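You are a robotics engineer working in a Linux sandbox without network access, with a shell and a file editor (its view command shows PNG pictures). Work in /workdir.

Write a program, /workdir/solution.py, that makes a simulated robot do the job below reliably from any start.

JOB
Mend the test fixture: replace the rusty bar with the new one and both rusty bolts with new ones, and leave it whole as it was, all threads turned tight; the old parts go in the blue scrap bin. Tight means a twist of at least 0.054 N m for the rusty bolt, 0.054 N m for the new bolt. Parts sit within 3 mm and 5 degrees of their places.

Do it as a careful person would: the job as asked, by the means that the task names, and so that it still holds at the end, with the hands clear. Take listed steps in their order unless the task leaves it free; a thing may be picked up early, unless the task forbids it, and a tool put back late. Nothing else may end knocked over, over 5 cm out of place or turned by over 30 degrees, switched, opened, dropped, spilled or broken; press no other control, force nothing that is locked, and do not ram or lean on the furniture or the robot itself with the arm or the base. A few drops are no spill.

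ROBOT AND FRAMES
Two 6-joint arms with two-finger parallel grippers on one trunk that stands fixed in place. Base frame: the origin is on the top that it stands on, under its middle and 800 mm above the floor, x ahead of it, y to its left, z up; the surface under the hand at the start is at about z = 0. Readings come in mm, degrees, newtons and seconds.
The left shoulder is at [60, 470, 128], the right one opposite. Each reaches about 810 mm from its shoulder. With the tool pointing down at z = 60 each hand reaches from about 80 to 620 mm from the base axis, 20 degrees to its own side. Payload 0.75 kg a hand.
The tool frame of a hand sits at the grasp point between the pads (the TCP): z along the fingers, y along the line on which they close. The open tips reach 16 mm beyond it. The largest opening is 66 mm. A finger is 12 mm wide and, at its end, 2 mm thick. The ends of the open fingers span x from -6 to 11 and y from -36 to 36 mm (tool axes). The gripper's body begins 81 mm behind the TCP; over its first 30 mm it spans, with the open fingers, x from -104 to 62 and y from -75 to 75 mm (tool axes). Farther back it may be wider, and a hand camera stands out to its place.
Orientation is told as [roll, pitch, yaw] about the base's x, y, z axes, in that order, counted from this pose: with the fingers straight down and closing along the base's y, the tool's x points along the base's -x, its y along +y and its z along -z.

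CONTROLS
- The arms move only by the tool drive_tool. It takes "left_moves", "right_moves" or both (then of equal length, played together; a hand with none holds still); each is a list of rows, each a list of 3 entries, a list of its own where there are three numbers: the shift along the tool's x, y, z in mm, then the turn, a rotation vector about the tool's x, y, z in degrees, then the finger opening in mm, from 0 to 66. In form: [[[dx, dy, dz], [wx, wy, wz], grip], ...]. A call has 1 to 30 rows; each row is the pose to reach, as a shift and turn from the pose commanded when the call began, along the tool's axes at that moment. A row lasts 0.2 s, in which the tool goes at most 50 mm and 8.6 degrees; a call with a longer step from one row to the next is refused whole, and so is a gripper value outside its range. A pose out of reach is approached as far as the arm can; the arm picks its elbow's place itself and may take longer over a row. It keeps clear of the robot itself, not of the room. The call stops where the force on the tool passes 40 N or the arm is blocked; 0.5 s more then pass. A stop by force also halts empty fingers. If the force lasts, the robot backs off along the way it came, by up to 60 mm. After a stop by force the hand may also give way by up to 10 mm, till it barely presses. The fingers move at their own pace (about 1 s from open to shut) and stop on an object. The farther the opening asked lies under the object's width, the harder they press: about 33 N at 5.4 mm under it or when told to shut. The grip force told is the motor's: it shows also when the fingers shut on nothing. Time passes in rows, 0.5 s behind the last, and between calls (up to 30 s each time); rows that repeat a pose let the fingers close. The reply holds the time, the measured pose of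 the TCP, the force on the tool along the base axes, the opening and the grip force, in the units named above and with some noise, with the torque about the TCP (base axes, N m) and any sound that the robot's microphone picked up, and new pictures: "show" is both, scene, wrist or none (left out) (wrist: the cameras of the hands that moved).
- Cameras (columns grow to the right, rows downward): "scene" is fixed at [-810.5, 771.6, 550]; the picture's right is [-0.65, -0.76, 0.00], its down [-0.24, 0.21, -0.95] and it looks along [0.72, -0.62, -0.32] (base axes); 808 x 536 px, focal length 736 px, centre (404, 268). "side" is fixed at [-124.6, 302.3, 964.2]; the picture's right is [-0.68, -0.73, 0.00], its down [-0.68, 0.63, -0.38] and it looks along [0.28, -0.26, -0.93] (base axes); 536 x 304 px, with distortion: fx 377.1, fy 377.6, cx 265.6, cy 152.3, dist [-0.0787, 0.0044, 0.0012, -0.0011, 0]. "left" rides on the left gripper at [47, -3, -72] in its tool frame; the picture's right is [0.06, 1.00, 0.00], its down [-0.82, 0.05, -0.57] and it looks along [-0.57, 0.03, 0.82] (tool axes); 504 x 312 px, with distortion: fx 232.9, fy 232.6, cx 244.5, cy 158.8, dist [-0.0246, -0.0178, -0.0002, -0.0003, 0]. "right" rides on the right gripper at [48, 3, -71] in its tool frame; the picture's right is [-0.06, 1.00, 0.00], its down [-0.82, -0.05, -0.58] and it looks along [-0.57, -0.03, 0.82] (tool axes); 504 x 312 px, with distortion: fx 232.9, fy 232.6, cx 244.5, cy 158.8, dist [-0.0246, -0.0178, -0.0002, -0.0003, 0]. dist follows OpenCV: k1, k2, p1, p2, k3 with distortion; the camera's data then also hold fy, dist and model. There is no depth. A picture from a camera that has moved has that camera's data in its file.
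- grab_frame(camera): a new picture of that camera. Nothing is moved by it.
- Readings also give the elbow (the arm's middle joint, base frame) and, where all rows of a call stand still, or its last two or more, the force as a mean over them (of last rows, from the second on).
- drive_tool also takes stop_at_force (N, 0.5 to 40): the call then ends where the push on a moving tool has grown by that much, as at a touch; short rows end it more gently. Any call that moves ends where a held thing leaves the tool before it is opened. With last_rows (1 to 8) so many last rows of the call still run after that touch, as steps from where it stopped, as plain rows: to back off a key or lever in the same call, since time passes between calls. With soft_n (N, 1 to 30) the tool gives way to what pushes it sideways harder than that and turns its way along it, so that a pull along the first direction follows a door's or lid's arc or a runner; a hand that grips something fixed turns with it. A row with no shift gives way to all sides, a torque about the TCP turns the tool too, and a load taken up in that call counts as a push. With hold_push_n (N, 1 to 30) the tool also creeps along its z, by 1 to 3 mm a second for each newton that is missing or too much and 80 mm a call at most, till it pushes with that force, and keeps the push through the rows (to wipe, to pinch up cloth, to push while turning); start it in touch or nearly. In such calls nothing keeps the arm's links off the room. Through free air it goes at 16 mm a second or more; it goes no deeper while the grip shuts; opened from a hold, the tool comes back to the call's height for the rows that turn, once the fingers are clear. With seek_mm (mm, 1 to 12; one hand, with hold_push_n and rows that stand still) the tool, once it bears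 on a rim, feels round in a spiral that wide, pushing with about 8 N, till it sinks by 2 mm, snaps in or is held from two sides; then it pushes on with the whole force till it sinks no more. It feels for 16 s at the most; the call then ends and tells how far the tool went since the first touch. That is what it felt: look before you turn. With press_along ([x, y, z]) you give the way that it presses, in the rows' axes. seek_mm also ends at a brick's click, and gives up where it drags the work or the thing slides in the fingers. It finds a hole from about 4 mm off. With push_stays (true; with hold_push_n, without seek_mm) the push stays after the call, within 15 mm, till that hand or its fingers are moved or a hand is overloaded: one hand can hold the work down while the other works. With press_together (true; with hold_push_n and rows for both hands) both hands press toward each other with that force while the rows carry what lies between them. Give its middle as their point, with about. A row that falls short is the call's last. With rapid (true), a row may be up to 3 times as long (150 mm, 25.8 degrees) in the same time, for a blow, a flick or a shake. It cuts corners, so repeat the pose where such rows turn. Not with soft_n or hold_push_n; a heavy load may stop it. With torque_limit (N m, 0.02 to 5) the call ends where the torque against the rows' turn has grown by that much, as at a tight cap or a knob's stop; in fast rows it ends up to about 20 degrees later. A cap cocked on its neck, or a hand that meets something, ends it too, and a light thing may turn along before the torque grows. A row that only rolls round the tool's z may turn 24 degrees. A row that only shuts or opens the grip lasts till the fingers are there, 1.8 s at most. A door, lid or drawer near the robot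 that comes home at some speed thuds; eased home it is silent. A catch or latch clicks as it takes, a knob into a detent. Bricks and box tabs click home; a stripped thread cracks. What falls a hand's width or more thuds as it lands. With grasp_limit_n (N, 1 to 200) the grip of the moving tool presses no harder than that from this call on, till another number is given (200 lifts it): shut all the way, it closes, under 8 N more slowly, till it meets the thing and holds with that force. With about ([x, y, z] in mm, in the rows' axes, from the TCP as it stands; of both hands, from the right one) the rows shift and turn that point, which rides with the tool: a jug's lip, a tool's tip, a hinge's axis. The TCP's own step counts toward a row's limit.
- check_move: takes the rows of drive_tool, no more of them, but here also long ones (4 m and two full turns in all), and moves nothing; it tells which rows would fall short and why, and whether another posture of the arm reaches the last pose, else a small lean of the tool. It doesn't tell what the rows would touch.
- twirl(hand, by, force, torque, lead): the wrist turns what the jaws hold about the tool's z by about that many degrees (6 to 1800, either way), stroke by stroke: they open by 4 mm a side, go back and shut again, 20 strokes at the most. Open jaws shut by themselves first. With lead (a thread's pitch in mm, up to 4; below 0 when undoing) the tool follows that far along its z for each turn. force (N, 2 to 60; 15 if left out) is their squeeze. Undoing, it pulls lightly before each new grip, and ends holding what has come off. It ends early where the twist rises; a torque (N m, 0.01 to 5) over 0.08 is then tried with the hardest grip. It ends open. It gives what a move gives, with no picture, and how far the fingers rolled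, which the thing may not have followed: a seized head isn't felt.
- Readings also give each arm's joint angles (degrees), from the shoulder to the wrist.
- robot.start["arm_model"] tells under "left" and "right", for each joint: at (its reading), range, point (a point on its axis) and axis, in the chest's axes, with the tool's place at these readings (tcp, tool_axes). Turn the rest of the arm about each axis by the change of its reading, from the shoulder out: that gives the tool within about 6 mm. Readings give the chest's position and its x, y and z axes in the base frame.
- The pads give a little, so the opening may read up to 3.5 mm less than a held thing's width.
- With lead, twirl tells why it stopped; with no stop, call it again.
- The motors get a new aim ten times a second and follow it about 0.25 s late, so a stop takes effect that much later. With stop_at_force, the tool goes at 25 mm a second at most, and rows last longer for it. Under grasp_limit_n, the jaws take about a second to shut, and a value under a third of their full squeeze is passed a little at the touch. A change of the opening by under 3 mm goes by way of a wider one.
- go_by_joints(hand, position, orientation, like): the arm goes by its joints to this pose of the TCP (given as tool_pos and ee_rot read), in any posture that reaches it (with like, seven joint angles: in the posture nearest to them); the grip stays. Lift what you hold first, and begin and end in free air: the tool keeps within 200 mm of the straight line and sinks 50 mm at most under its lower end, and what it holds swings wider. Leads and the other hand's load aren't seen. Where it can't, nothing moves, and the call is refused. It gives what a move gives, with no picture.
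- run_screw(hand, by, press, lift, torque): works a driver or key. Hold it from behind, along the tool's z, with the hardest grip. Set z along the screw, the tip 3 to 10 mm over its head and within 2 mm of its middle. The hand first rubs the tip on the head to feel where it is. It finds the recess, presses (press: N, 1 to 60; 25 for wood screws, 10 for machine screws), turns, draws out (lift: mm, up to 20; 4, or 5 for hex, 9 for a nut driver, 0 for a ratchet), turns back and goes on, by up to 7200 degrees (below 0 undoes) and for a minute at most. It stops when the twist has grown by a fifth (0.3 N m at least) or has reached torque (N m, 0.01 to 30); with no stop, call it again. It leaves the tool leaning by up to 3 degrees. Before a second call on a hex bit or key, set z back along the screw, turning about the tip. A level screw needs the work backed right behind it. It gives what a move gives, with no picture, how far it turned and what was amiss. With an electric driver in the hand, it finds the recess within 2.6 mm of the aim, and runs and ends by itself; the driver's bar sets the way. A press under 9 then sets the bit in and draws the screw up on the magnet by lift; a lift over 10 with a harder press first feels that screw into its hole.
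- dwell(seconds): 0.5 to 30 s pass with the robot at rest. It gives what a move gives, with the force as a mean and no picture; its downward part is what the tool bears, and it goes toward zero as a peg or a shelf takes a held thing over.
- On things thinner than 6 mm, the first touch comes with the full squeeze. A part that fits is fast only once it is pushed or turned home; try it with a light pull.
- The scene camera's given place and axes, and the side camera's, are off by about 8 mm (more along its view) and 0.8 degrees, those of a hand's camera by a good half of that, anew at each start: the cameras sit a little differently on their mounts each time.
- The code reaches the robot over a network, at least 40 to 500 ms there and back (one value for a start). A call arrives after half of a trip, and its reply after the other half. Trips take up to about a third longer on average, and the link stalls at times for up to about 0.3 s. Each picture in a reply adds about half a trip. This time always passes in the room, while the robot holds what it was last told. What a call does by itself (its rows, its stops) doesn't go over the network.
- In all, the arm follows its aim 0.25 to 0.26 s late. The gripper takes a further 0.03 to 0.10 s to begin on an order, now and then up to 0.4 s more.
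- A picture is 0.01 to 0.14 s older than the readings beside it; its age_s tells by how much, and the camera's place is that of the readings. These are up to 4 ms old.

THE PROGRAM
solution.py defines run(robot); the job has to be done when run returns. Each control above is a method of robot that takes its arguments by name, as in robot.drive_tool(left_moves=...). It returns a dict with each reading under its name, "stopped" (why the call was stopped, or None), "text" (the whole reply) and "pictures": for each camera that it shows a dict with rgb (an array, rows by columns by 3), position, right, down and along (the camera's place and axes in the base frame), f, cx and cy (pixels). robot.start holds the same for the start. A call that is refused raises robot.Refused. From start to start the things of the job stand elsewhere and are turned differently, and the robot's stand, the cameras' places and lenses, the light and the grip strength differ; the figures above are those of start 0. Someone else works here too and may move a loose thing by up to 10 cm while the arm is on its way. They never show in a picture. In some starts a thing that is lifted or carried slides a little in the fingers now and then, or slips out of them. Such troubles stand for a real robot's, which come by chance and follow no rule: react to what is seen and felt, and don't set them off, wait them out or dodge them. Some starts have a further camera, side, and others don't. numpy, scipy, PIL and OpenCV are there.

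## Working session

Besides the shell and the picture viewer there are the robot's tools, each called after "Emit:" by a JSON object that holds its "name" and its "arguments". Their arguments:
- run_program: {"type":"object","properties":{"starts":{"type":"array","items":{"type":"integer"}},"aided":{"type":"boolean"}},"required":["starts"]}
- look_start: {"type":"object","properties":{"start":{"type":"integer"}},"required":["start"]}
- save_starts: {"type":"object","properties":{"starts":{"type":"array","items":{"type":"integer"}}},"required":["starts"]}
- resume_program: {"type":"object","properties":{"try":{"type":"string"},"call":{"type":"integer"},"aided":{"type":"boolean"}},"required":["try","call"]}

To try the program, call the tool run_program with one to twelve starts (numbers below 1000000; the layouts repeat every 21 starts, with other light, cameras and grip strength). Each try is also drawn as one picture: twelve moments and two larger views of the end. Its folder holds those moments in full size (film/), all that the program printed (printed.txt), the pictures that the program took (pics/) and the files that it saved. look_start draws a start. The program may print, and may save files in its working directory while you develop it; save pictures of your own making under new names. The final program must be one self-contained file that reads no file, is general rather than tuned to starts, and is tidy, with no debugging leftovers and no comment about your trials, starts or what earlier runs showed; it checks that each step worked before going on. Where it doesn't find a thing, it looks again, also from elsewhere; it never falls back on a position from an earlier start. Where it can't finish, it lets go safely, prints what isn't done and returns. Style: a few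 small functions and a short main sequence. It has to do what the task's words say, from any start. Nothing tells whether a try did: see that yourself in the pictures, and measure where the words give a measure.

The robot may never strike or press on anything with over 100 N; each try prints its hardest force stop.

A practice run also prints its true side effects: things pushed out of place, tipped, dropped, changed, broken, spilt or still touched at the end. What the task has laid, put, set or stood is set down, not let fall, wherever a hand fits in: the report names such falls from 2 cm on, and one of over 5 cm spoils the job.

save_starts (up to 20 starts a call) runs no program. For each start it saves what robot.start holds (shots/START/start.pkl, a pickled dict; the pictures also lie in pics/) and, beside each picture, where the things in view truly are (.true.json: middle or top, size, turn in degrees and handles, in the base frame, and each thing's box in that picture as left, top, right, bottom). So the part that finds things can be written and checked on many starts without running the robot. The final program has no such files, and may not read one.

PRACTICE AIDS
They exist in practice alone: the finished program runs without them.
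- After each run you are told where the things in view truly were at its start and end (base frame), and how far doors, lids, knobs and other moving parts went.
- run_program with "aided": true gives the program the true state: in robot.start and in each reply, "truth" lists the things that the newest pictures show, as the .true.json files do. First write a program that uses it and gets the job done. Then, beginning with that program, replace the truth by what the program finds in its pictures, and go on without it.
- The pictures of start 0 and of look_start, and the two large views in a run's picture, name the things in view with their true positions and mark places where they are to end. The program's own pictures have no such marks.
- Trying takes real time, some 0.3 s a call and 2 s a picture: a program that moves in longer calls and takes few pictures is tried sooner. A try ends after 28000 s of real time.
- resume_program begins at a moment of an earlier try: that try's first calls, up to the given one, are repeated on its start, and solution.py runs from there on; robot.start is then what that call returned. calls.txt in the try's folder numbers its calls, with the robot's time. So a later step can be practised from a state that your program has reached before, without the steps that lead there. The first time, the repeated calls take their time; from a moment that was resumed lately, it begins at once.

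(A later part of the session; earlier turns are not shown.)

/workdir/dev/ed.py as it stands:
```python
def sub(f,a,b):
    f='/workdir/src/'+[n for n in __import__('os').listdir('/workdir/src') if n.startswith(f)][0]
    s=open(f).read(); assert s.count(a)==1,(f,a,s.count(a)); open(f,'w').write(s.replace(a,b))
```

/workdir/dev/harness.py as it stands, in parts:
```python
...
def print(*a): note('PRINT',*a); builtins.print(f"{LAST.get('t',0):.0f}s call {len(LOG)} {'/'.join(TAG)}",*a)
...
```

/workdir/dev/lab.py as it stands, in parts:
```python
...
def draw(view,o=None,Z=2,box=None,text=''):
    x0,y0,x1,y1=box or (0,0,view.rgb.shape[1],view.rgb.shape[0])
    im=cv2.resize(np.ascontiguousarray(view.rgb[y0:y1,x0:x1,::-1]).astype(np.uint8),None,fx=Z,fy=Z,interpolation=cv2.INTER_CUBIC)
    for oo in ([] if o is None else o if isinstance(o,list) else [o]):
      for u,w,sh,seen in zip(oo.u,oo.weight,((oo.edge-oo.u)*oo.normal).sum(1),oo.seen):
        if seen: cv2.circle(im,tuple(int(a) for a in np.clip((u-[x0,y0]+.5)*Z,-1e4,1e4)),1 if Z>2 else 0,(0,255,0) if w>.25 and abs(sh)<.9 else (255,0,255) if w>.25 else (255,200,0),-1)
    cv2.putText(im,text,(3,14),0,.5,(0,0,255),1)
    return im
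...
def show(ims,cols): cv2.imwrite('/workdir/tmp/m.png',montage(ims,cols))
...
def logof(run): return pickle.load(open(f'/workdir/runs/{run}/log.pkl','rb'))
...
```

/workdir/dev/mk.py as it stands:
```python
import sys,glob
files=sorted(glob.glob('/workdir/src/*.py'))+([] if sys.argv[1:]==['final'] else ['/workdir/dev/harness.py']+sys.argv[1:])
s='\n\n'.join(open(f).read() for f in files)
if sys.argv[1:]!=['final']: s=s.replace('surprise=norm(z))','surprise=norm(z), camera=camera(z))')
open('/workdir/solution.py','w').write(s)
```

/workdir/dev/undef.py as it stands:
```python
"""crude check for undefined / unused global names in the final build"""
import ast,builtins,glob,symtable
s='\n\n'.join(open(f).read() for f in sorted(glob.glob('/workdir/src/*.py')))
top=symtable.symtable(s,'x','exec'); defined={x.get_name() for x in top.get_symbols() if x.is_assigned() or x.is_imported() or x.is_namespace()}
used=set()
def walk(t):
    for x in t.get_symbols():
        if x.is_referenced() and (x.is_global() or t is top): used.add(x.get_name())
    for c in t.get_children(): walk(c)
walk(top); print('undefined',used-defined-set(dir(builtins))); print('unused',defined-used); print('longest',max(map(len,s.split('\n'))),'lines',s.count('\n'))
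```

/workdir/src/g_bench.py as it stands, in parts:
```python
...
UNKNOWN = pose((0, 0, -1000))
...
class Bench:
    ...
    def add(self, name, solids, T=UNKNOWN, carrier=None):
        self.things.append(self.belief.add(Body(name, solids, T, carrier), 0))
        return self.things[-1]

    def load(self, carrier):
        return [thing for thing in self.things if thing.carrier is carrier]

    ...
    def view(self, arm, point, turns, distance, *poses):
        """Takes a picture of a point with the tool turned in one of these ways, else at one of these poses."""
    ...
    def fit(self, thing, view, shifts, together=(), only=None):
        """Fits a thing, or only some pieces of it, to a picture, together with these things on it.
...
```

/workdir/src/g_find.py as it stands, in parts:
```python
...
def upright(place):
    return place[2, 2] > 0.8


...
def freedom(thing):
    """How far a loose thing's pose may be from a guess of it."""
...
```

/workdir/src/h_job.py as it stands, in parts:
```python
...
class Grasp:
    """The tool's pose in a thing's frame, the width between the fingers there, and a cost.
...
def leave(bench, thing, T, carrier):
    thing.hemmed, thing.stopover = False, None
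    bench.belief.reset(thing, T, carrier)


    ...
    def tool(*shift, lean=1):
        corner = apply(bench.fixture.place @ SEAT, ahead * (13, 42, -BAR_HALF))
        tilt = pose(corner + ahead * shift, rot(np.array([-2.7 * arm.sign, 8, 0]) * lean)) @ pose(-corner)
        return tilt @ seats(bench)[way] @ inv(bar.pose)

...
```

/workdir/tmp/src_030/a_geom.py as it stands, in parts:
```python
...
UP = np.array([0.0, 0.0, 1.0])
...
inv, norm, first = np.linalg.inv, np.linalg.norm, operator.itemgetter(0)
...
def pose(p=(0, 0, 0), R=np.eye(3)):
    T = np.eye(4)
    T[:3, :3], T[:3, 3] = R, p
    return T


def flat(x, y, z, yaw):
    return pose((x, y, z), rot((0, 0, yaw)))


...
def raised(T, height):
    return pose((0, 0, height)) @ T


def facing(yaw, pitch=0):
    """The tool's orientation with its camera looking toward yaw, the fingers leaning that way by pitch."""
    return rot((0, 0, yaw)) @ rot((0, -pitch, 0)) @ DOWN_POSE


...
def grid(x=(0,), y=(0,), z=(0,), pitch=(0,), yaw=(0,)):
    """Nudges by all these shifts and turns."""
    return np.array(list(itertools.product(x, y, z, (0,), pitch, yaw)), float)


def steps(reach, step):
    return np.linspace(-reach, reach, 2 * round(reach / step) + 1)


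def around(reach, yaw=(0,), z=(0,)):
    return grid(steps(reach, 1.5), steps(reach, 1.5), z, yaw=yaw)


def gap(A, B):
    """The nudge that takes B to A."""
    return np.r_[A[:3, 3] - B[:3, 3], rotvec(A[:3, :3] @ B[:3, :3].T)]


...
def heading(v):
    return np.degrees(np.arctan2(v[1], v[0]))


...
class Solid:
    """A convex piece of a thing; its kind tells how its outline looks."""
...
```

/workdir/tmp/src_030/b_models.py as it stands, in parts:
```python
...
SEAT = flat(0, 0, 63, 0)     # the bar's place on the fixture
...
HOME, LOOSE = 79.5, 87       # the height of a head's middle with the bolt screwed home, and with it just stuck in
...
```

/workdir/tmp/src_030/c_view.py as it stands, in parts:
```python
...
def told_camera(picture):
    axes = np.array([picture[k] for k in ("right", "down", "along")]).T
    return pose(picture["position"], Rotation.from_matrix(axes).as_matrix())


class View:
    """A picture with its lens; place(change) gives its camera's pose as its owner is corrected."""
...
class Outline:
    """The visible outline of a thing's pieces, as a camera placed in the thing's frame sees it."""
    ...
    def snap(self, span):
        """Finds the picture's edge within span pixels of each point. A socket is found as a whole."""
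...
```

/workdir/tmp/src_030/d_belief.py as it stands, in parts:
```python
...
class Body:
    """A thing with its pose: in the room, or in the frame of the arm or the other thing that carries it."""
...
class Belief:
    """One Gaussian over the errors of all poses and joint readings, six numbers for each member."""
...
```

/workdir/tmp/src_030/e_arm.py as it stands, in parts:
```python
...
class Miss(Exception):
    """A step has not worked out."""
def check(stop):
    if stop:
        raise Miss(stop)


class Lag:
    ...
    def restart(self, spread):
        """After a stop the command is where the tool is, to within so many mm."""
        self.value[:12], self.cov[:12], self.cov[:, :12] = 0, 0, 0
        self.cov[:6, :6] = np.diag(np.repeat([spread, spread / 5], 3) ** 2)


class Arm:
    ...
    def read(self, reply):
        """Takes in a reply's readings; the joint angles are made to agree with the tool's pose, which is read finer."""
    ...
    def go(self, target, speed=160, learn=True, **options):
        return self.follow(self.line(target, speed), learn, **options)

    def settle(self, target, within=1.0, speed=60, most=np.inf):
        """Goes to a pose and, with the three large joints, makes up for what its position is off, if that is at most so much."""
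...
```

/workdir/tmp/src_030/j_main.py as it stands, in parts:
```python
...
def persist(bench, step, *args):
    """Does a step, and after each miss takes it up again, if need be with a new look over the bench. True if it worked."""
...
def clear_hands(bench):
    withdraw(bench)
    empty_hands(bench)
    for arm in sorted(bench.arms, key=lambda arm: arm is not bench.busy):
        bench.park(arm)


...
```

```bash
cd /workdir/dev; python - <<'E'
from ed import sub
sub('e_arm','grid(steps(13, 1), steps(13, 1), steps(8, 4))','grid(steps(16, 1), steps(14, 1), steps(20, 4))')
sub('e_arm','''        """Goes to a pose and from there down, step by step, till the fingers rest on something. Gives how far that was."""
        check(self.settle(above, 1.5))
        for _ in range(6):
            sunk = gap(above, self.place)[2]
            check(self.go(raised(above, -sunk - 4), speed=15, learn=False))
            if gap(above, self.place)[2] < sunk + 1.2:
                break
        return gap(above, self.place)[2]
''','''        """Goes to a pose and from there down, step by step, till the fingers rest on something. Gives how far that was.

        Friction may hold the arm up for a short step, so a longer one has to bear a touch out."""
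        check(self.settle(above, 1.5))
        stalled = False
        for _ in range(9):
            sunk = gap(above, self.place)[2]
            check(self.go(raised(above, -sunk - (8 if stalled else 4)), speed=15, learn=False))
            gain = gap(above, self.place)[2] - sunk
            if stalled and gain < 1.8:
                break
            stalled = gain < 1.2
        return sunk
''')
sub('i_bolts','''def find_hole(bench, bolt, tool):''','''def sinks(arm, target, slack):
    """Lowers the hand slowly. True if it gets down to within so much of this pose."""
    check(arm.go(target, speed=18, learn=False))
    return gap(arm.place, target)[2] < slack


def find_hole(bench, bolt, tool):''')
sub('i_bolts','''        check(arm.go(aside @ tool(-5), speed=15, learn=False))
        if gap(arm.place, tool(-5))[2] < 2.5:
            return aside
''','''        if sinks(arm, aside @ tool(-5), 2.5) and sinks(arm, aside @ tool(-13), 4):
            return aside
''')
sub('i_bolts','''    check(arm.go(aside @ tool(-24), speed=25, learn=False))
''','''    if not sinks(arm, aside @ tool(-24), 6):
        raise Miss("the new bolt sticks in the bar")
''')
sub('h_job','''    """By its head: across the flats where it stands, and level across it where it lies."""''',
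'''    """Across the flats of its head where it stands; where it lies, level across its head or its shank."""''')
sub('h_job','''    return [Grasp(1.5 * up, facing(heading(-way * up), way * pitch), 17, 0, False) for way in (1, -1) for pitch in (50, 84)]
''','''    by_head, by_shank = ([Grasp(point, facing(heading(-way * up), way * pitch), width, cost, False)
                          for way in (1, -1) for pitch in (50, 84)]
                         for point, width, cost in ((1.5 * up, 17, 0), (3 * up - 22 * UP, 10, 120)))
    return by_shank if bolt.hemmed else by_head + by_shank
''')
sub('h_job','thing.hemmed = "bar" in thing.name and not thing.hemmed','thing.hemmed = not thing.hemmed')
sub('g_find','[2, 2, 1, 6, 6, 6]','[2, 2, 1, 2, 2, 6]')
E
cd ..; python dev/mk.py; python dev/undef.py; cat dev/inj3.py; cat runs/031_start107/calls.txt | sed -n 258,275p; sed -n 315,320p runs/031_start107/calls.txt; grep -n "REPLAY" -r dev/*.py | head
```

```text
undefined set()
unused {'run'}
longest 133 lines 1539
def main(robot):
    bench=Bench(robot); rng=np.random.default_rng(int(abs(sum(robot.start['right_tool_pos']))*10))
    persist(bench,survey); thing=bench.new_bar
    def regain(bench): fetch(bench,thing,[raised(s,40) for s in seats(bench)],bench.arms); measure_held(bench,thing,thing.carrier.look())
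    for k in range(5):
        if not persist(bench,regain): print('GAVE UP',things(thing.name)); break
        arm=thing.carrier; P=free_places(bench,thing)[0]; P=[p@rolled(r*rng.uniform(45,65)) for p in P for r in (-1,1)]
        P=[raised(p,rng.uniform(45,80)) for p in P]
        T=P[best_place(bench,arm,thing,inv(thing.pose),P)[1]]@inv(thing.pose)
        bench.travel(arm,T); arm.set_grip(thing.width+14); arm.go(arm.place@pose(-40*UP)); arm.set_grip(0); print('INJECT',things(thing.name))
        withdraw(bench)
    clear_hands(bench)
258 594.1 s grab_frame
259 596.7 s drive_tool
260 600.5 s drive_tool
261 602.2 s drive_tool
262 602.5 s grab_frame
263 604.9 s drive_tool
264 605.3 s grab_frame
265 607.5 s drive_tool
266 609.2 s drive_tool
267 610.9 s drive_tool
268 612.5 s drive_tool
269 614.8 s drive_tool
270 617.3 s drive_tool
271 619.5 s drive_tool
272 621.4 s drive_tool
273 624.2 s drive_tool
274 628.8 s drive_tool
275 633.1 s drive_tool
315 702.7 s drive_tool
316 704.5 s drive_tool
317 706.0 s drive_tool
318 707.3 s drive_tool
319 708.6 s drive_tool
320 710.6 s drive_tool
dev/e11.py:1:REPLAY=('018_start37',185)
dev/e12.py:1:REPLAY=('025_start68',291)
dev/harness.py:3:OUT=io.StringIO(); LOG=[]; TAG=[]; FITS=[]; LAST={}; OLD=[]; REPLAY=None
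dev/harness.py:9:        if REPLAY:
dev/harness.py:10:            s.start,L=pickle.load(open(f'/workdir/runs/{REPLAY[0]}/log.pkl','rb')); OLD.extend(L[:REPLAY[1]])
```

```bash
cd /workdir; cat > dev/e13.py <<'E'
def main(robot):
    now=robot.r.start; robot.start=pickle.load(open('/workdir/runs/031_start107/log.pkl','rb'))[0]
    bench=Bench(robot)
    for arm in bench.arms: arm.read(now); arm.command=arm.q.copy(); arm.lag.restart(6)
    for t in [*bench.old_bolts,bench.old_bar]: leave(bench,t,UNKNOWN,bench.bin)
    leave(bench,bench.new_bar,SEAT,bench.fixture); leave(bench,bench.new_bolts[1],flat(0,28,LOOSE,0),bench.fixture)
    persist(bench,survey)
    print(persist(bench,screw,bench.new_bolts[0],-28))
    clear_hands(bench)
E
python dev/mk.py dev/e13.py
```

```text
(no output)
```

Emit:
{"name": "resume_program", "arguments": {"try": "031_start107", "call": 320}}

```text
start 107: the program ran to its end; ended at 1754 s after 416 calls; force stops 1, the hardest at 57 N; side effects: none; picture: runs/032_start107/film.png
truly, at the start (base frame, mm): new bar middle [84.0, 161.0, 21.0], turned -178.0 degrees; new bolt middle [214.0, 214.0, 20.0], turned -151.0 degrees; new bolt middle [224.0, -138.0, 20.0], turned 163.0 degrees; rusty bar middle [120.0, -70.0, 63.0], turned -90.0 degrees; rusty bolt middle [120.0, -42.0, 63.0], turned -90.0 degrees; rusty bolt middle [120.0, -98.0, 63.0], turned -90.0 degrees; blue scrap bin top [57.0, -293.0, 3.0], turned -104.0 degrees; fixture leaflet middle [377.0, 142.0, 133.0], turned -94.0 degrees; parts bin middle [432.0, -211.0, 38.0], turned -92.0 degrees; spares board middle [130.0, 112.0, 12.0], turned -101.0 degrees; test fixture middle [120.0, -70.0, 27.0], turned -90.0 degrees; vise release button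 middle [515.0, -73.0, 48.0], slid to -0.0 (shut 0.0, open 6.0); vise handle middle [564.0, -186.0, 47.0], turned to 0.0 degrees (shut 0.0, open 360.0); test block middle [563.0, 41.0, 43.0], turned -90.0 degrees; vise jaw middle [564.0, -4.0, 33.0], slid to 61.6 (shut 0.0, open 97.0); blue scrap bin middle [57.0, -293.0, 38.0], turned -104.0 degrees
truly, at the end (base frame, mm): new bar middle [120.0, -70.0, 63.0], turned 89.0 degrees; new bolt middle [120.0, -98.0, 63.0], turned -22.0 degrees; new bolt middle [120.0, -42.0, 70.0], turned 177.0 degrees; rusty bar middle [65.0, -297.0, 16.0], turned -14.0 degrees; rusty bolt middle [15.0, -311.0, 23.0], turned 165.0 degrees; rusty bolt middle [26.0, -261.0, 23.0], turned -15.0 degrees; blue scrap bin top [57.0, -293.0, 3.0], turned -104.0 degrees; blue scrap bin middle [57.0, -293.0, 38.0], turned -104.0 degrees; spares board middle [130.0, 112.0, 12.0], turned -101.0 degrees; fixture leaflet middle [377.0, 142.0, 133.0], turned -94.0 degrees; test fixture middle [120.0, -70.0, 27.0], turned -90.0 degrees; test block middle [245.0, 590.0, 34.0], turned -102.0 degrees; parts bin middle [439.0, -210.0, 38.0], turned -92.0 degrees; short bolt middle [390.0, 592.0, 70.0], turned -82.0 degrees; test block middle [395.0, 610.0, 34.0], turned -82.0 degrees
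truly, parts that move: vise release button slides from 0 (shut) to 6 (open) mm: -0 at the start, -0 to -0 on the way, -0 at the end; vise handle turns from 0 (shut) to 360 (open) degrees: 0 at the start, 0 to 0 on the way, 0 at the end; vise jaw slides from 0 (shut) to 97 (open) mm: 61.6 at the start, 61.6 to 61.6 on the way, 61.6 at the end
793s call 27  Trouble: the new bolt is not where it was seen.
898s call 63  Trouble: stopped in row 4 (left hand): the force on the tool passed its limit at 57 N (the readings are from after the stop); the commanded pose is now the measured one.
971s call 92  Trouble: the new bolt is not where it was seen.
1018s call 116  Trouble: there is no room to take hold of the new bolt.
1116s call 143  Trouble: the new bolt is not where it was seen.
1210s call 175  Trouble: something is in the way.
1305s call 214  Trouble: the fingers have not closed on the new bolt.
1741s call 411  True
```

```bash
cd /workdir; grep -v "fixture 0\.[0-9]* \|test fixture\|> screw\|> insert\|stroke\|> withdraw" runs/032_start107/out.txt | cut -c1-150 | head -130
```

```text
 710.6    0 > survey
 756.6   22     located scrap bin at [  62.  -296.5    0. ] -105 0.0
 756.6   22     located new bolt at [ 131.  -167.5    8.5] -48 84.0
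 756.6   22 > pick new bolt
 756.6   22     plan right 52 0 RELAY [ 192.5 -200.5    8.5]
 787.9   25     poor24 new bolt 0.46/60/0.7
 787.9   25     fit24 new bolt 0.46/60/0.7 d [-1.2 -1.8 -0.3] at [ 131.1 -168.3    8.4] -47 85.4
 787.9   25     plan right 50 1 RELAY [ 194.  -199.     8.5]
 792.7   27     poor25 new bolt 0.31/59/0.9
 792.7   27 PRINT Trouble: the new bolt is not where it was seen.
 798.8   30 > survey
 844.1   52     located new bolt at [200.  152.    8.5] -115 84.0
 844.1   52 > pick new bolt
 844.1   52     plan left 165 34 RELAY [174.5 237.5  37.5]
 884.1   57     poor48 new bolt 0.35/50/2.5
 884.1   57     fit48 new bolt 0.35/50/2.5 d [-9.4 -0.1  0.4] at [202.  156.8   8.9] -116 83.4
 884.1   57     plan left 166 33 RELAY [173.  231.5  37.5]
 894.5   61     poor49 new bolt 0.40/42/1.7
 894.5   61     fit49 new bolt 0.40/42/1.7 d [ 4.4 -0.9  0.4] at [201.2 154.1   8.5] -116 82.5
 898.3   63   ! ['pick'] ['stopped in row 4 (left hand): the force on the tool passed its limit at 57 N (the readings are from after the stop); the co
 898.3   63     go [ 2.6  2.8 27.4 -1.5  1.2 -0.2] F [0.4 1.2 4.3] Tz 0.02 op 25.9
 898.3   63     settle 1 [ 2.6  2.8 27.4 -1.5  1.2 -0.2]
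 898.3   63 PRINT Trouble: stopped in row 4 (left hand): the force on the tool passed its limit at 57 N (the readings are from after the stop); the co
 904.7   66 > survey
 947.6   87 > pick new bolt
 947.6   87     plan left 166 33 RELAY [192.5 234.5  37.5]
 970.8   92     poor72 new bolt 0.30/48/3.1
 970.8   92 PRINT Trouble: the new bolt is not where it was seen.
 976.3   95 > survey
1017.6  116     located new bolt at [  39.5 -383.5   37.5] 0 0.0
1017.6  116 > pick new bolt
1017.6  116 PRINT Trouble: there is no room to take hold of the new bolt.
1041.4  118 > survey
1087.4  140     located new bolt at [ 147.5 -164.5   37.5] 30 0.0
1087.4  140 > pick new bolt
1087.4  140     plan right 90 25 
1116.3  143     poor117 new bolt 0.25/47/1.8
1116.3  143 PRINT Trouble: the new bolt is not where it was seen.
1121.4  146 > survey
1166.5  168     located new bolt at [ 116.  -196.     8.5] 140 84.0
1166.5  168 > pick new bolt
1166.5  168     plan right -120 0 RELAY [ 194.  -199.     8.5]
1200.7  171     poor140 new bolt 0.43/59/2.5
1200.7  171     fit140 new bolt 0.43/59/2.5 d [-3.9 -2.6  1.9] at [ 113.9 -192.9    7.1] 131 80.0
1200.7  171     plan right -123 4 RELAY [ 194.  -199.     8.5]
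1205.3  173     poor141 new bolt 0.37/56/2.9
1205.3  173     fit141 new bolt 0.37/56/2.9 d [-4.2 -3.7 -3.8] at [ 113.4 -187.7    7. ] 129 80.9
1209.6  175     go [-0.8 -2.3  6.4 -0.1  0.4  0.9] F [ -3.4 -14.   23.3] Tz 0.12 op 24.6
1209.6  175     settle 1 [-0.8 -2.3  6.4 -0.1  0.4  0.9]
1209.6  175 PRINT Trouble: something is in the way.
1215.5  178 > survey
1267.4  201 > pick new bolt
1267.4  201     plan right -125 3 RELAY [ 194.  -212.5   37.5]
1284.0  204     poor164 new bolt 0.41/59/2.6
1284.0  204     fit164 new bolt 0.41/59/2.6 d [ 4.4 -0.6  5. ] at [ 111.9 -188.1    4.9] 131 83.2
1284.0  204     plan right -130 1 RELAY [ 194.  -209.5   37.5]
1294.2  208     fit165 new bolt 0.51/63/2.6 d [-5.5  0.6  0.8] at [ 107.8 -186.3    4.5] 132 82.7
1298.3  210     go [ 1.7 -1.3  3.4  0.3 -0.1 -0.3] F [-0.1 -4.2 10.7] Tz -0.01 op 31.7
1303.4  213     settle 4 [ 1.3 -0.7  3.6 -0.2 -0.1  0.1]
1303.4  213 > take right new bolt 35
1305.0  214 PRINT Trouble: the fingers have not closed on the new bolt.
1312.2  217 > survey
1362.9  240     located new bolt at [ 137.  -169.     8.5] -62 84.0
1362.9  240 > pick new bolt
1362.9  240     plan right 38 0 RELAY [ 194.  -199.     8.5]
1390.5  243     fit188 new bolt 0.57/62/3.3 d [ 6.2 -3.7 -5.3] at [ 132.5 -165.7    8.7] -56 83.7
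1390.5  243     plan right 42 0 RELAY [ 194.  -203.5    8.5]
1400.5  247     poor189 new bolt 0.37/61/1.4
1400.5  247     fit189 new bolt 0.37/61/1.4 d [-3.2 -0.  -0.3] at [ 134.3 -167.1    9. ] -55 84.3
1408.2  251     settle 3 [ 0.  -0.1 -0.7 -0.1 -0.  -0.1]
1408.2  251 > take right new bolt 35
1411.9  253     go [-0.1 -0.7 -0.1 -0.2  0.1  0.1] F [ 0.4 -1.2 -1. ] Tz 0.06 op 8.5
1411.9  254     fit190 new bolt 0.73/27/1.2 d [ 0.1  0.9 -1.3] at [ 134.  -167.7   45.4] -56 83.6 rel [-17.9   0.1   9.3] 83.0
1411.9  254 > set_down new bolt
1422.7  258     go [-1.1 -0.6 -0.  -0.2  0.1  0.1] F [ 0.2  0.6 -1.4] Tz -0.04 op 8.5
1424.8  259     go [-0.8  0.6  1.8  0.1  0.   0.1] F [0.1 1.9 8.1] Tz -0.11 op 8.5
1429.1  261     go [-0.6 -0.3  0.2 -0.2  0.1  0.3] F [ 0.1  0.1 -1.1] Tz 0.02 op 16.2
1431.1  262 > pick new bolt
1431.1  262     plan right -90 34 RELAY [ 194.  -217.    37.5]
1445.6  267     fit191 new bolt 0.79/50/1.0 d [ 2.6  1.1 -0.1] at [ 194.6 -204.     8.5] -14 82.7
1445.6  267     plan right -91 33 RELAY [ 194.  -215.5   37.5]
1451.4  269     fit192 new bolt 0.71/42/1.0 d [ 0.2  1.4 -1.1] at [ 194.8 -203.4    9. ] -13 83.4
1460.4  274     settle 4 [ 0.1  0.4 -0.3 -0.   0.   0.1]
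1460.4  274 > take right new bolt 35
1464.4  276     go [ 0.4 -0.  -2.7 -0.3  0.   0. ] F [ 2.   5.9 -1.5] Tz -0.03 op 18.3
1464.4  277     fit193 new bolt 0.88/26/1.0 d [-0.1  0.2 -0.6] at [ 195.3 -203.2   41.7] -14 83.6 rel [ 4.5 -0.1 11.7] -49.8
1464.4  277 > set_down new bolt
1476.8  280     go [-0.1 -1.6 -1.  -0.  -0.1 -0. ] F [-0.7 -1.1  0.3] Tz -0.07 op 18.3
1478.7  281     go [-1.4  0.6  0.  -0.  -0.2  0.2] F [-1.8 -0.8  1.6] Tz -0.12 op 18.3
1482.2  283     go [-1.1 -0.7 -1.   0.1  0.2 -0. ] F [-3.3 -2.9 -0.3] Tz -0.05 op 23.5
1484.3  284 > pick new bolt
1484.3  284     plan right 105 25 
1494.5  288     fit194 new bolt 0.83/49/1.9 d [ 1.8 -1.8  2.5] at [ 193.2 -273.    37.3] 46 0.1
1494.5  288     plan right 106 25 
1501.7  292     fit195 new bolt 0.93/45/2.0 d [-1.1  1.2  1.4] at [ 193.5 -270.5   37.9] 42 0.4
1509.2  296     settle 3 [ 0.1 -0.7 -0.6 -0.1  0.1 -0.2]
1509.2  296 > take right new bolt 35
1513.2  298     go [ 0.5 -1.3 -0.7 -0.1  0.3 -0.3] F [ 0.5 -0.3 -1.6] Tz 0.0 op 15.7
1513.2  299     fit196 new bolt 0.78/36/0.4 d [-0.  -0.1  0.4] at [ 193.8 -270.7   72.3] 42 0.6 rel [ 2.9 -0.  11.2] 25.2
1521.0  303     fit197 new bolt 0.82/32/0.9 d [-0.  -0.1  0.2] at [131.9 -99.5 128.6] 30 0.7 rel [ 2.9 -0.1 11.5] 25.6
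1521.0  303     fit199 new bar 0.93/71/0.7 d [-0.1  0.   0. ] at [131.2 -71.8  63. ] -0 0.0 rel [ 0.1  0.  63. ] [ 0.  -0.  -0.2]
1521.0  303 > find_hole new bolt
1523.6  305     fit200 new bolt 0.82/32/0.4 d [-0.  0.  0.] at [132.4 -99.6 121.4] 30 0.1 rel [ 2.8 -0.1 11.4] 25.5
1523.6  305     fit202 new bar 0.90/72/0.3 d [-0.1  0.   0.1] at [130.9 -71.5  63. ] -0 0.0 rel [ 0.2  0.1 63. ] [ 0.  -0.  -0.2]
1531.2  309     settle 4 [-0.3 -0.  -0.1  0.   0.1  0.2]
1533.3  310     go [ 0.2  0.  -0.4 -0.1 -0.   0.1] F [-0.2  0.4 -2.4] Tz -0.04 op 15.7
1535.4  311     go [ 0.2  0.9  0.8 -0.1  0.1  0.3] F [-0.1  0.7 -0.1] Tz 0.0 op 15.7
1537.7  312     go [-0.   0.4  0.6  0.   0.1  0.2] F [-1.  -1.3 -0.3] Tz 0.06 op 15.7
1540.9  314     go [ 1.1  1.2 -1.5 -0.1  0.2 -0.3] F [0.6 4.2 0.3] Tz 0.08 op 28.6
1540.9  314 > inspect right
1550.8  320     settle 1 [ 0.3 -1.  -1.   0.   0.2  0. ]
1565.6  328     settle 2 [ 0.4  0.6 -0.2 -0.1  0.3 -0.2]
1575.0  333     gauge 17 rise 7.4 finger 17.1 Fmax 14.5 T[]
1575.0  333 > wrench right new bolt 105 -80 0.13
1582.1  337     settle 4 [-0.   0.6  0.9  0.2  0.1 -0.1]
1583.5  338     feel [-1.1  0.1] 16.0
1588.6  339     go [-0.5  1.   0.4  0.4 -0.  -0.2] F [ 0.   0.7 -0.3] Tz -0.01 op 16.0
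1588.6  339     feel [-0.1  1.2] 16.0
1589.9  340 < wrench False
1593.8  342     settle 1 [ 0.9 -0.2 -0.5  0.1  0.   0.1]
1611.8  349     settle 1 [ 0.4  0.4  0.2 -0.  -0.1  0.1]
1667.3  371     settle 1 [ 0.  -0.3 -1.   0.  -0.   0.1]
1674.5  375     go [ 0.6  2.4  6.   1.3 -0.2  0.5] F [-0.7  1.1  0. ] Tz -0.02 op 29.7
1687.5  381     settle 1 [ 0.8  0.5  0.4  0.2 -0.1  0.1]
1702.7  389     settle 1 [ 0.8  0.   1.2  0.3 -0.2  0. ]
1719.2  398     gauge 23 rise -0.4 finger 16.6 Fmax 12.7 T[]
1719.2  398 > wrench right new bolt 105 -80 0.13
1725.8  401     settle 3 [ 0.5 -0.6  0.2 -0.2  0.   0.4]
1727.2  402     feel [0.5 0.4] 16.0
1728.7  403   ! ['wrench'] ['stopped in row 3 (right hand): the torque grew by the amount asked; the commanded pose is now the measured one']
```

```bash
cd /workdir/dev; python fv.py 032_start107 4 3 24,25,48,49,140,141,165,189
```

```text
(no output)
```

View /workdir/tmp/m.png

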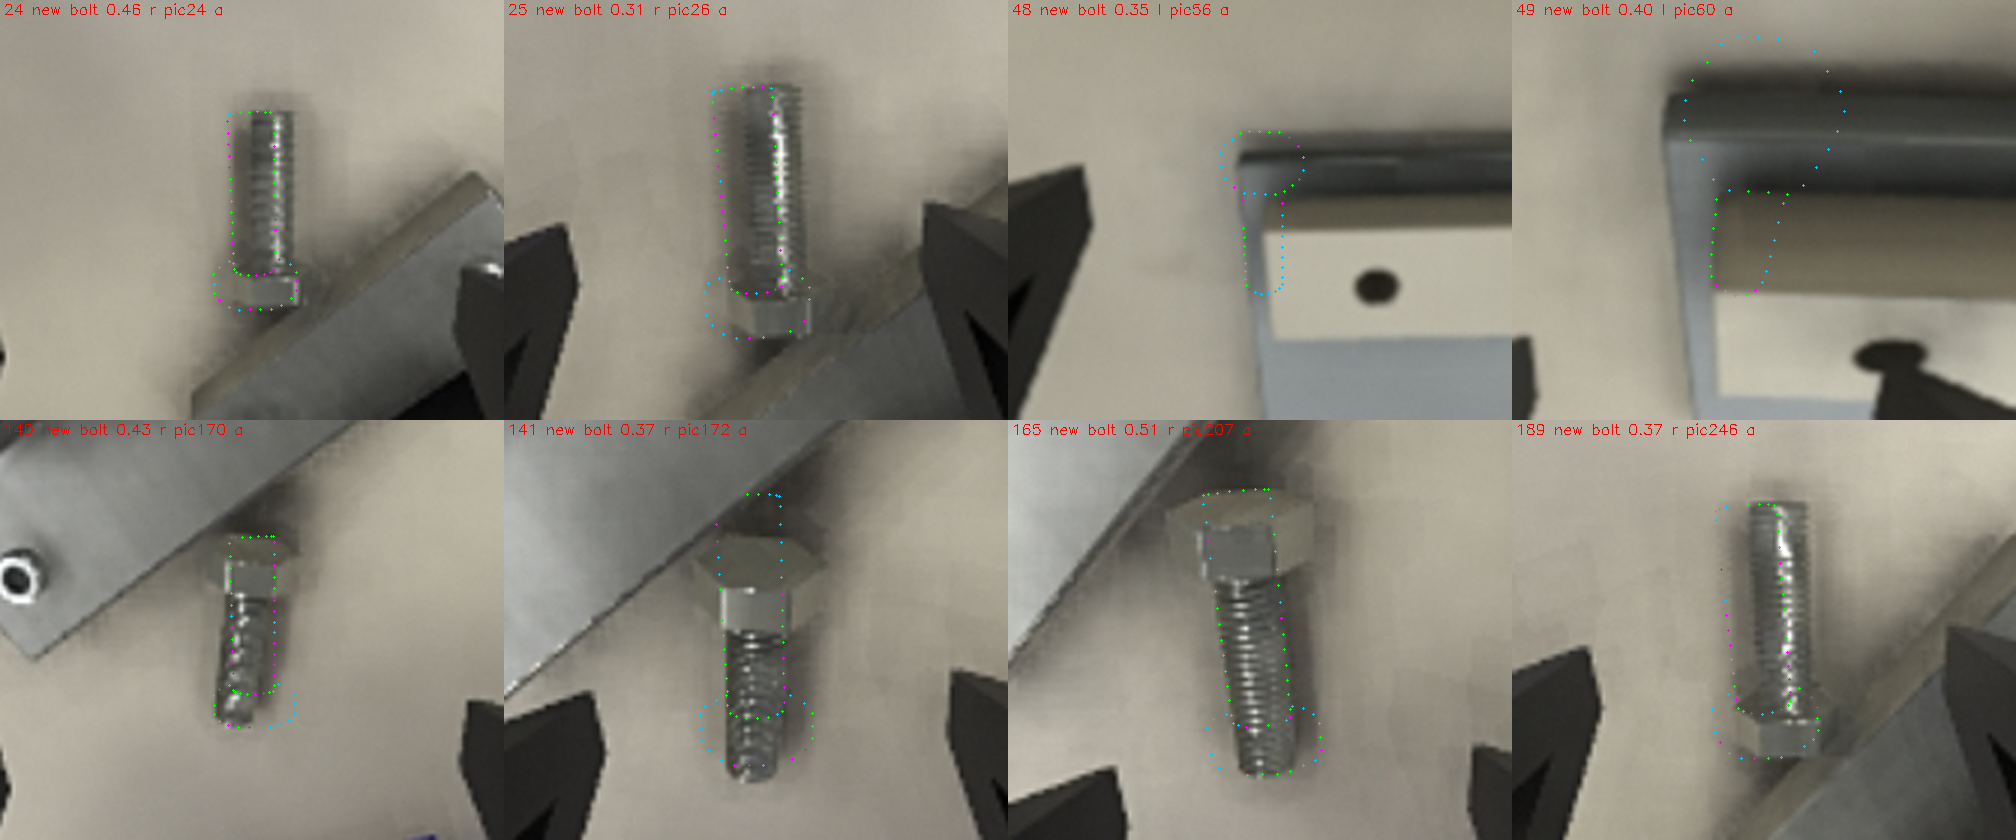

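```bash
cd /workdir/dev; cat > t74.py <<'E'
from fv import *
import glob
cases=[]
for f in sorted(glob.glob('/workdir/runs/0[23]*/fits.pkl')):
    run=f.split('/')[3]
    try: F=pickle.load(open(f,'rb')); st,L=logof(run)
    except Exception: continue
    for k,r in enumerate(F):
        if r['name']=='new bolt' and r['tag'].endswith('pick') and r['pic'] is not None and r['pic']<len(L):
            p=L[r['pic']][3]['pictures'][r['side']]; C=told_camera(p); up=(C@inv(r['before']))[2,2]
            cases.append(dict(run=run,k=k,r=r,pic=p,lying=up<.7,T=C@inv(r['before'])))
pickle.dump(cases,open('/workdir/tmp/boltcases.pkl','wb'))
print(len(cases),[(c['run'][:3]+c['run'][9:],c['k'],round(float(c['r']['share']),2)) for c in cases if c['lying']])
E
python t74.py
```

```text
209 [('02355', 49, 0.75), ('02355', 50, 0.8), ('02355', 52, 0.75), ('02355', 53, 0.72), ('02576', 70, 0.72), ('02576', 71, 0.86), ('02576', 73, 0.86), ('02576', 74, 0.7), ('031107', 87, 0.57), ('031107', 88, 0.44), ('031107', 111, 0.53), ('031107', 112, 0.6), ('031107', 135, 0.55), ('031107', 136, 0.37), ('031107', 159, 0.78), ('031107', 160, 0.81), ('031107', 183, 0.55), ('031107', 184, 0.41), ('031107', 207, 0.41), ('031107', 208, 0.56), ('031107', 231, 0.49), ('031107', 232, 0.48), ('032107', 24, 0.46), ('032107', 25, 0.31), ('032107', 48, 0.35), ('032107', 49, 0.4), ('032107', 72, 0.3), ('032107', 140, 0.43), ('032107', 141, 0.37), ('032107', 164, 0.41), ('032107', 165, 0.51), ('032107', 188, 0.57), ('032107', 189, 0.37), ('032107', 191, 0.79), ('032107', 192, 0.71)]
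```

```bash
cd /workdir/dev; cat > t75.py <<'E'
from fv import *
cases=pickle.load(open('/workdir/tmp/boltcases.pkl','rb'))
def refit2(c,K,shifts=None,spread=None,flip=False):
    r=c['r']; own=Body('arm',[],np.eye(4),None); own.white=r['white']; B=Belief(); B.add(own,np.zeros(6))
    C=told_camera(c['pic']); pic=dict(c['pic'])
    if K: pic['rgb']=cv2.morphologyEx(np.array(pic['rgb']),cv2.MORPH_OPEN,cv2.getStructuringElement(cv2.MORPH_ELLIPSE,(K,K)))
    v=View(pic,own,lambda ch:C); v.clear=np.unpackbits(r['clear']).reshape(v.clear.shape)
    S,A=[Solid(*s) for s in r['solids']],[Solid(*s) for s in r['among']]
    t=Body('new bolt',S,c['T'],None); B.add(t,freedom(t))
    f=B.fit(t,v,S,A,around(9) if shifts is None else shifts); o=Outline(S,v,inv(f.pose)@C,A).snap(2)
    u=o.u; cc=((u.min(0)+u.max(0))/2).round().astype(int); R=(42,60); x0=int(np.clip(cc[0]-R[0],0,504-2*R[0])); y0=int(np.clip(cc[1]-R[1],0,312-2*R[1]))
    return f,draw(v,o,3,(x0,y0,x0+2*R[0],y0+2*R[1]),f"{c['run'][9:]} {c['k']} K{K} {f.share:.2f}")
if __name__=='__main__':
    sel=[c for c in cases if c['lying'] and (c['run'][:3]+c['run'][9:],c['k']) in [('02355',49),('02576',71),('031107',87),('031107',111),('031107',135),('032107',24),('032107',25),('032107',189)]]
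    show([refit2(c,K)[1] for K in (0,5,7) for c in sel],8)
    for K in (0,5,7):
        s=np.array([refit2(c,K)[0].share for c in cases if not c['lying']]); print(K,np.percentile(s,[0,2,5,10,25,50]).round(2))
E
python t75.py
```

```text
0 [0.3  0.44 0.5  0.61 0.75 0.82]
5 [0.23 0.41 0.5  0.55 0.72 0.81]
7 [0.16 0.41 0.45 0.53 0.71 0.8 ]
```

View /workdir/tmp/m.png

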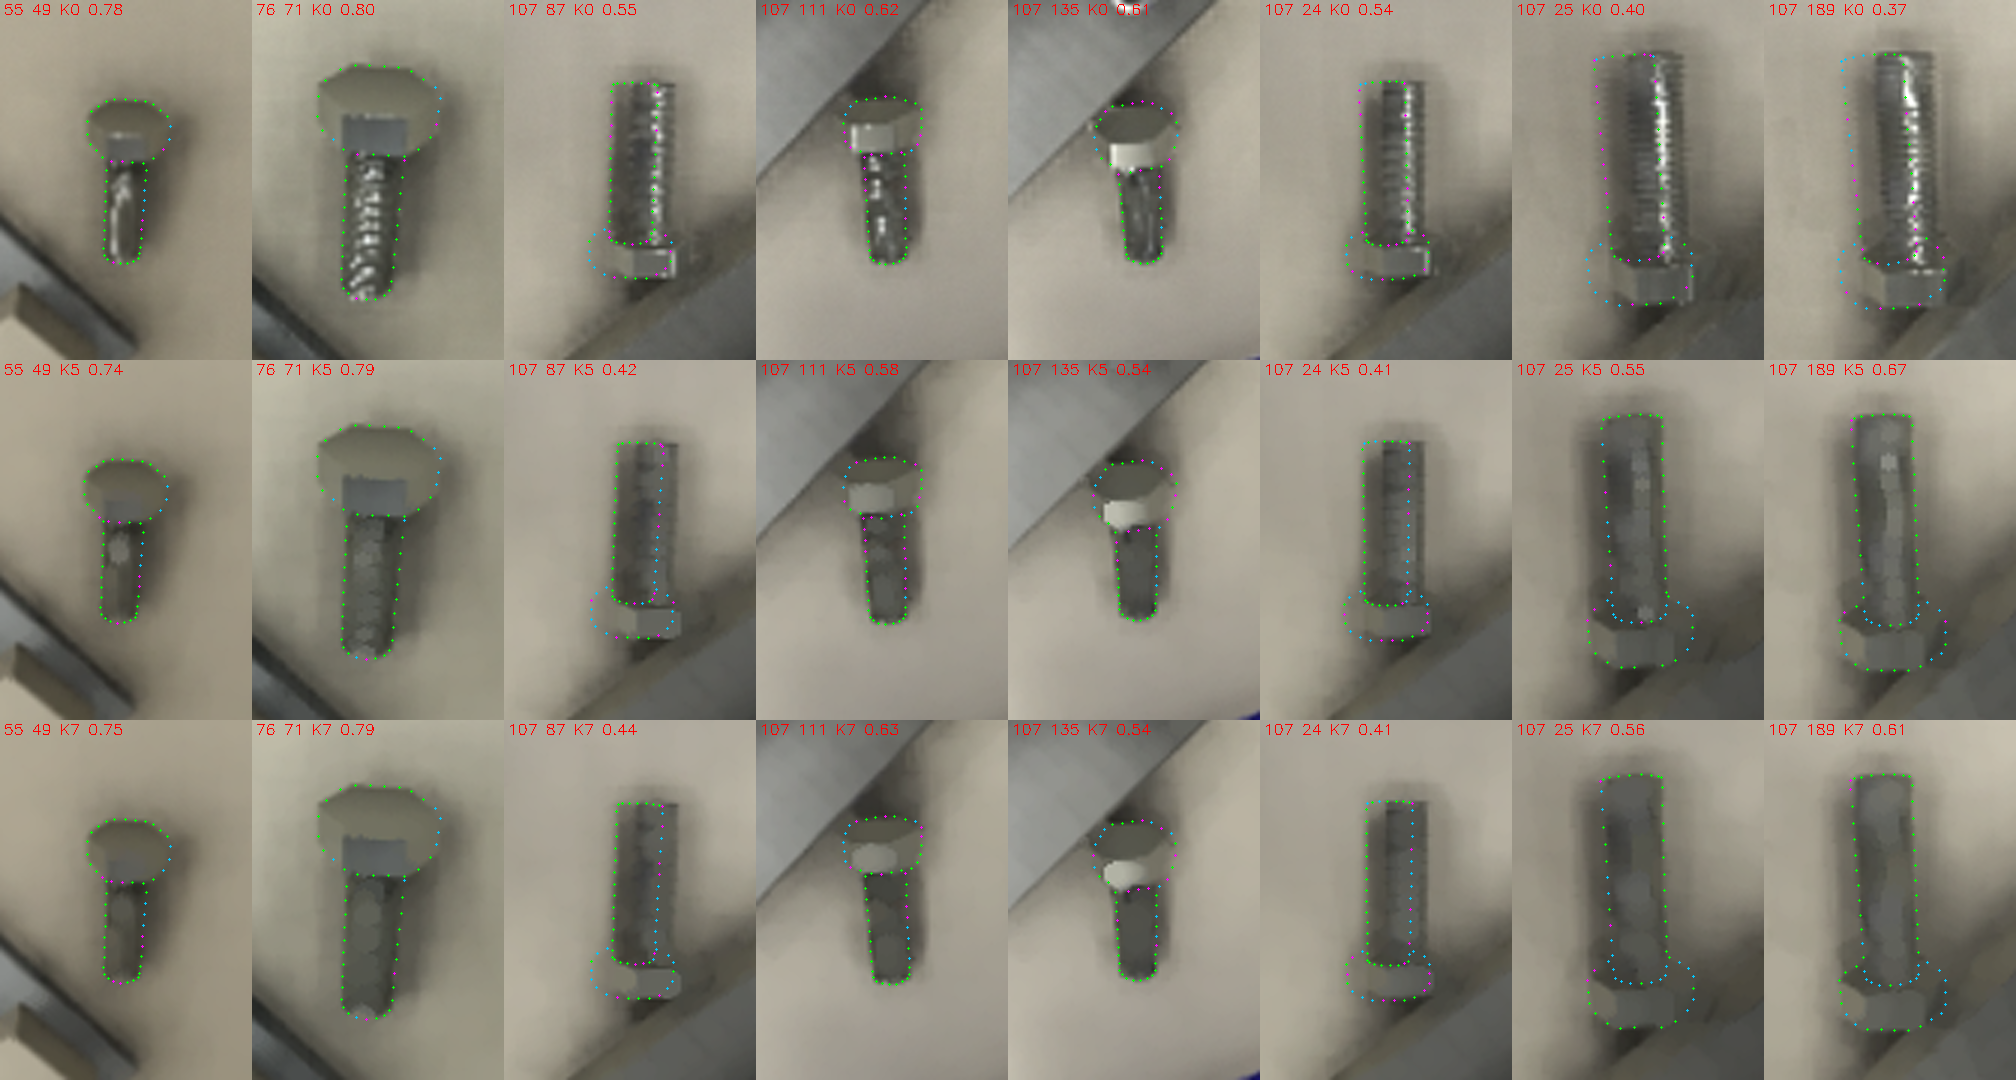

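```bash
cd /workdir/dev; python - <<'E'
from ed import sub
sub('h_job','''    reach, least = (9, 0.35) if "bolt" in thing.name else (13.5, 0.45)
''','''    """Measures a thing that is about to be picked up. The glint along a lying bolt is wiped out, as it looks like an edge."""
    reach, least = (9, 0.35) if "bolt" in thing.name else (13.5, 0.45)
    if "bolt" in thing.name and not upright(thing.place):
        view.rgb = cv2.morphologyEx(view.rgb, cv2.MORPH_OPEN, cv2.getStructuringElement(cv2.MORPH_ELLIPSE, (5, 5)))
''')
sub('h_job','arm.settle(thing.place @ grasp, 1.3, most=5)','arm.settle(thing.place @ grasp, 1.3, 40, most=5)')
E
cd ..; python dev/mk.py; python dev/undef.py
```

```text
undefined set()
unused {'run'}
longest 133 lines 1542
```

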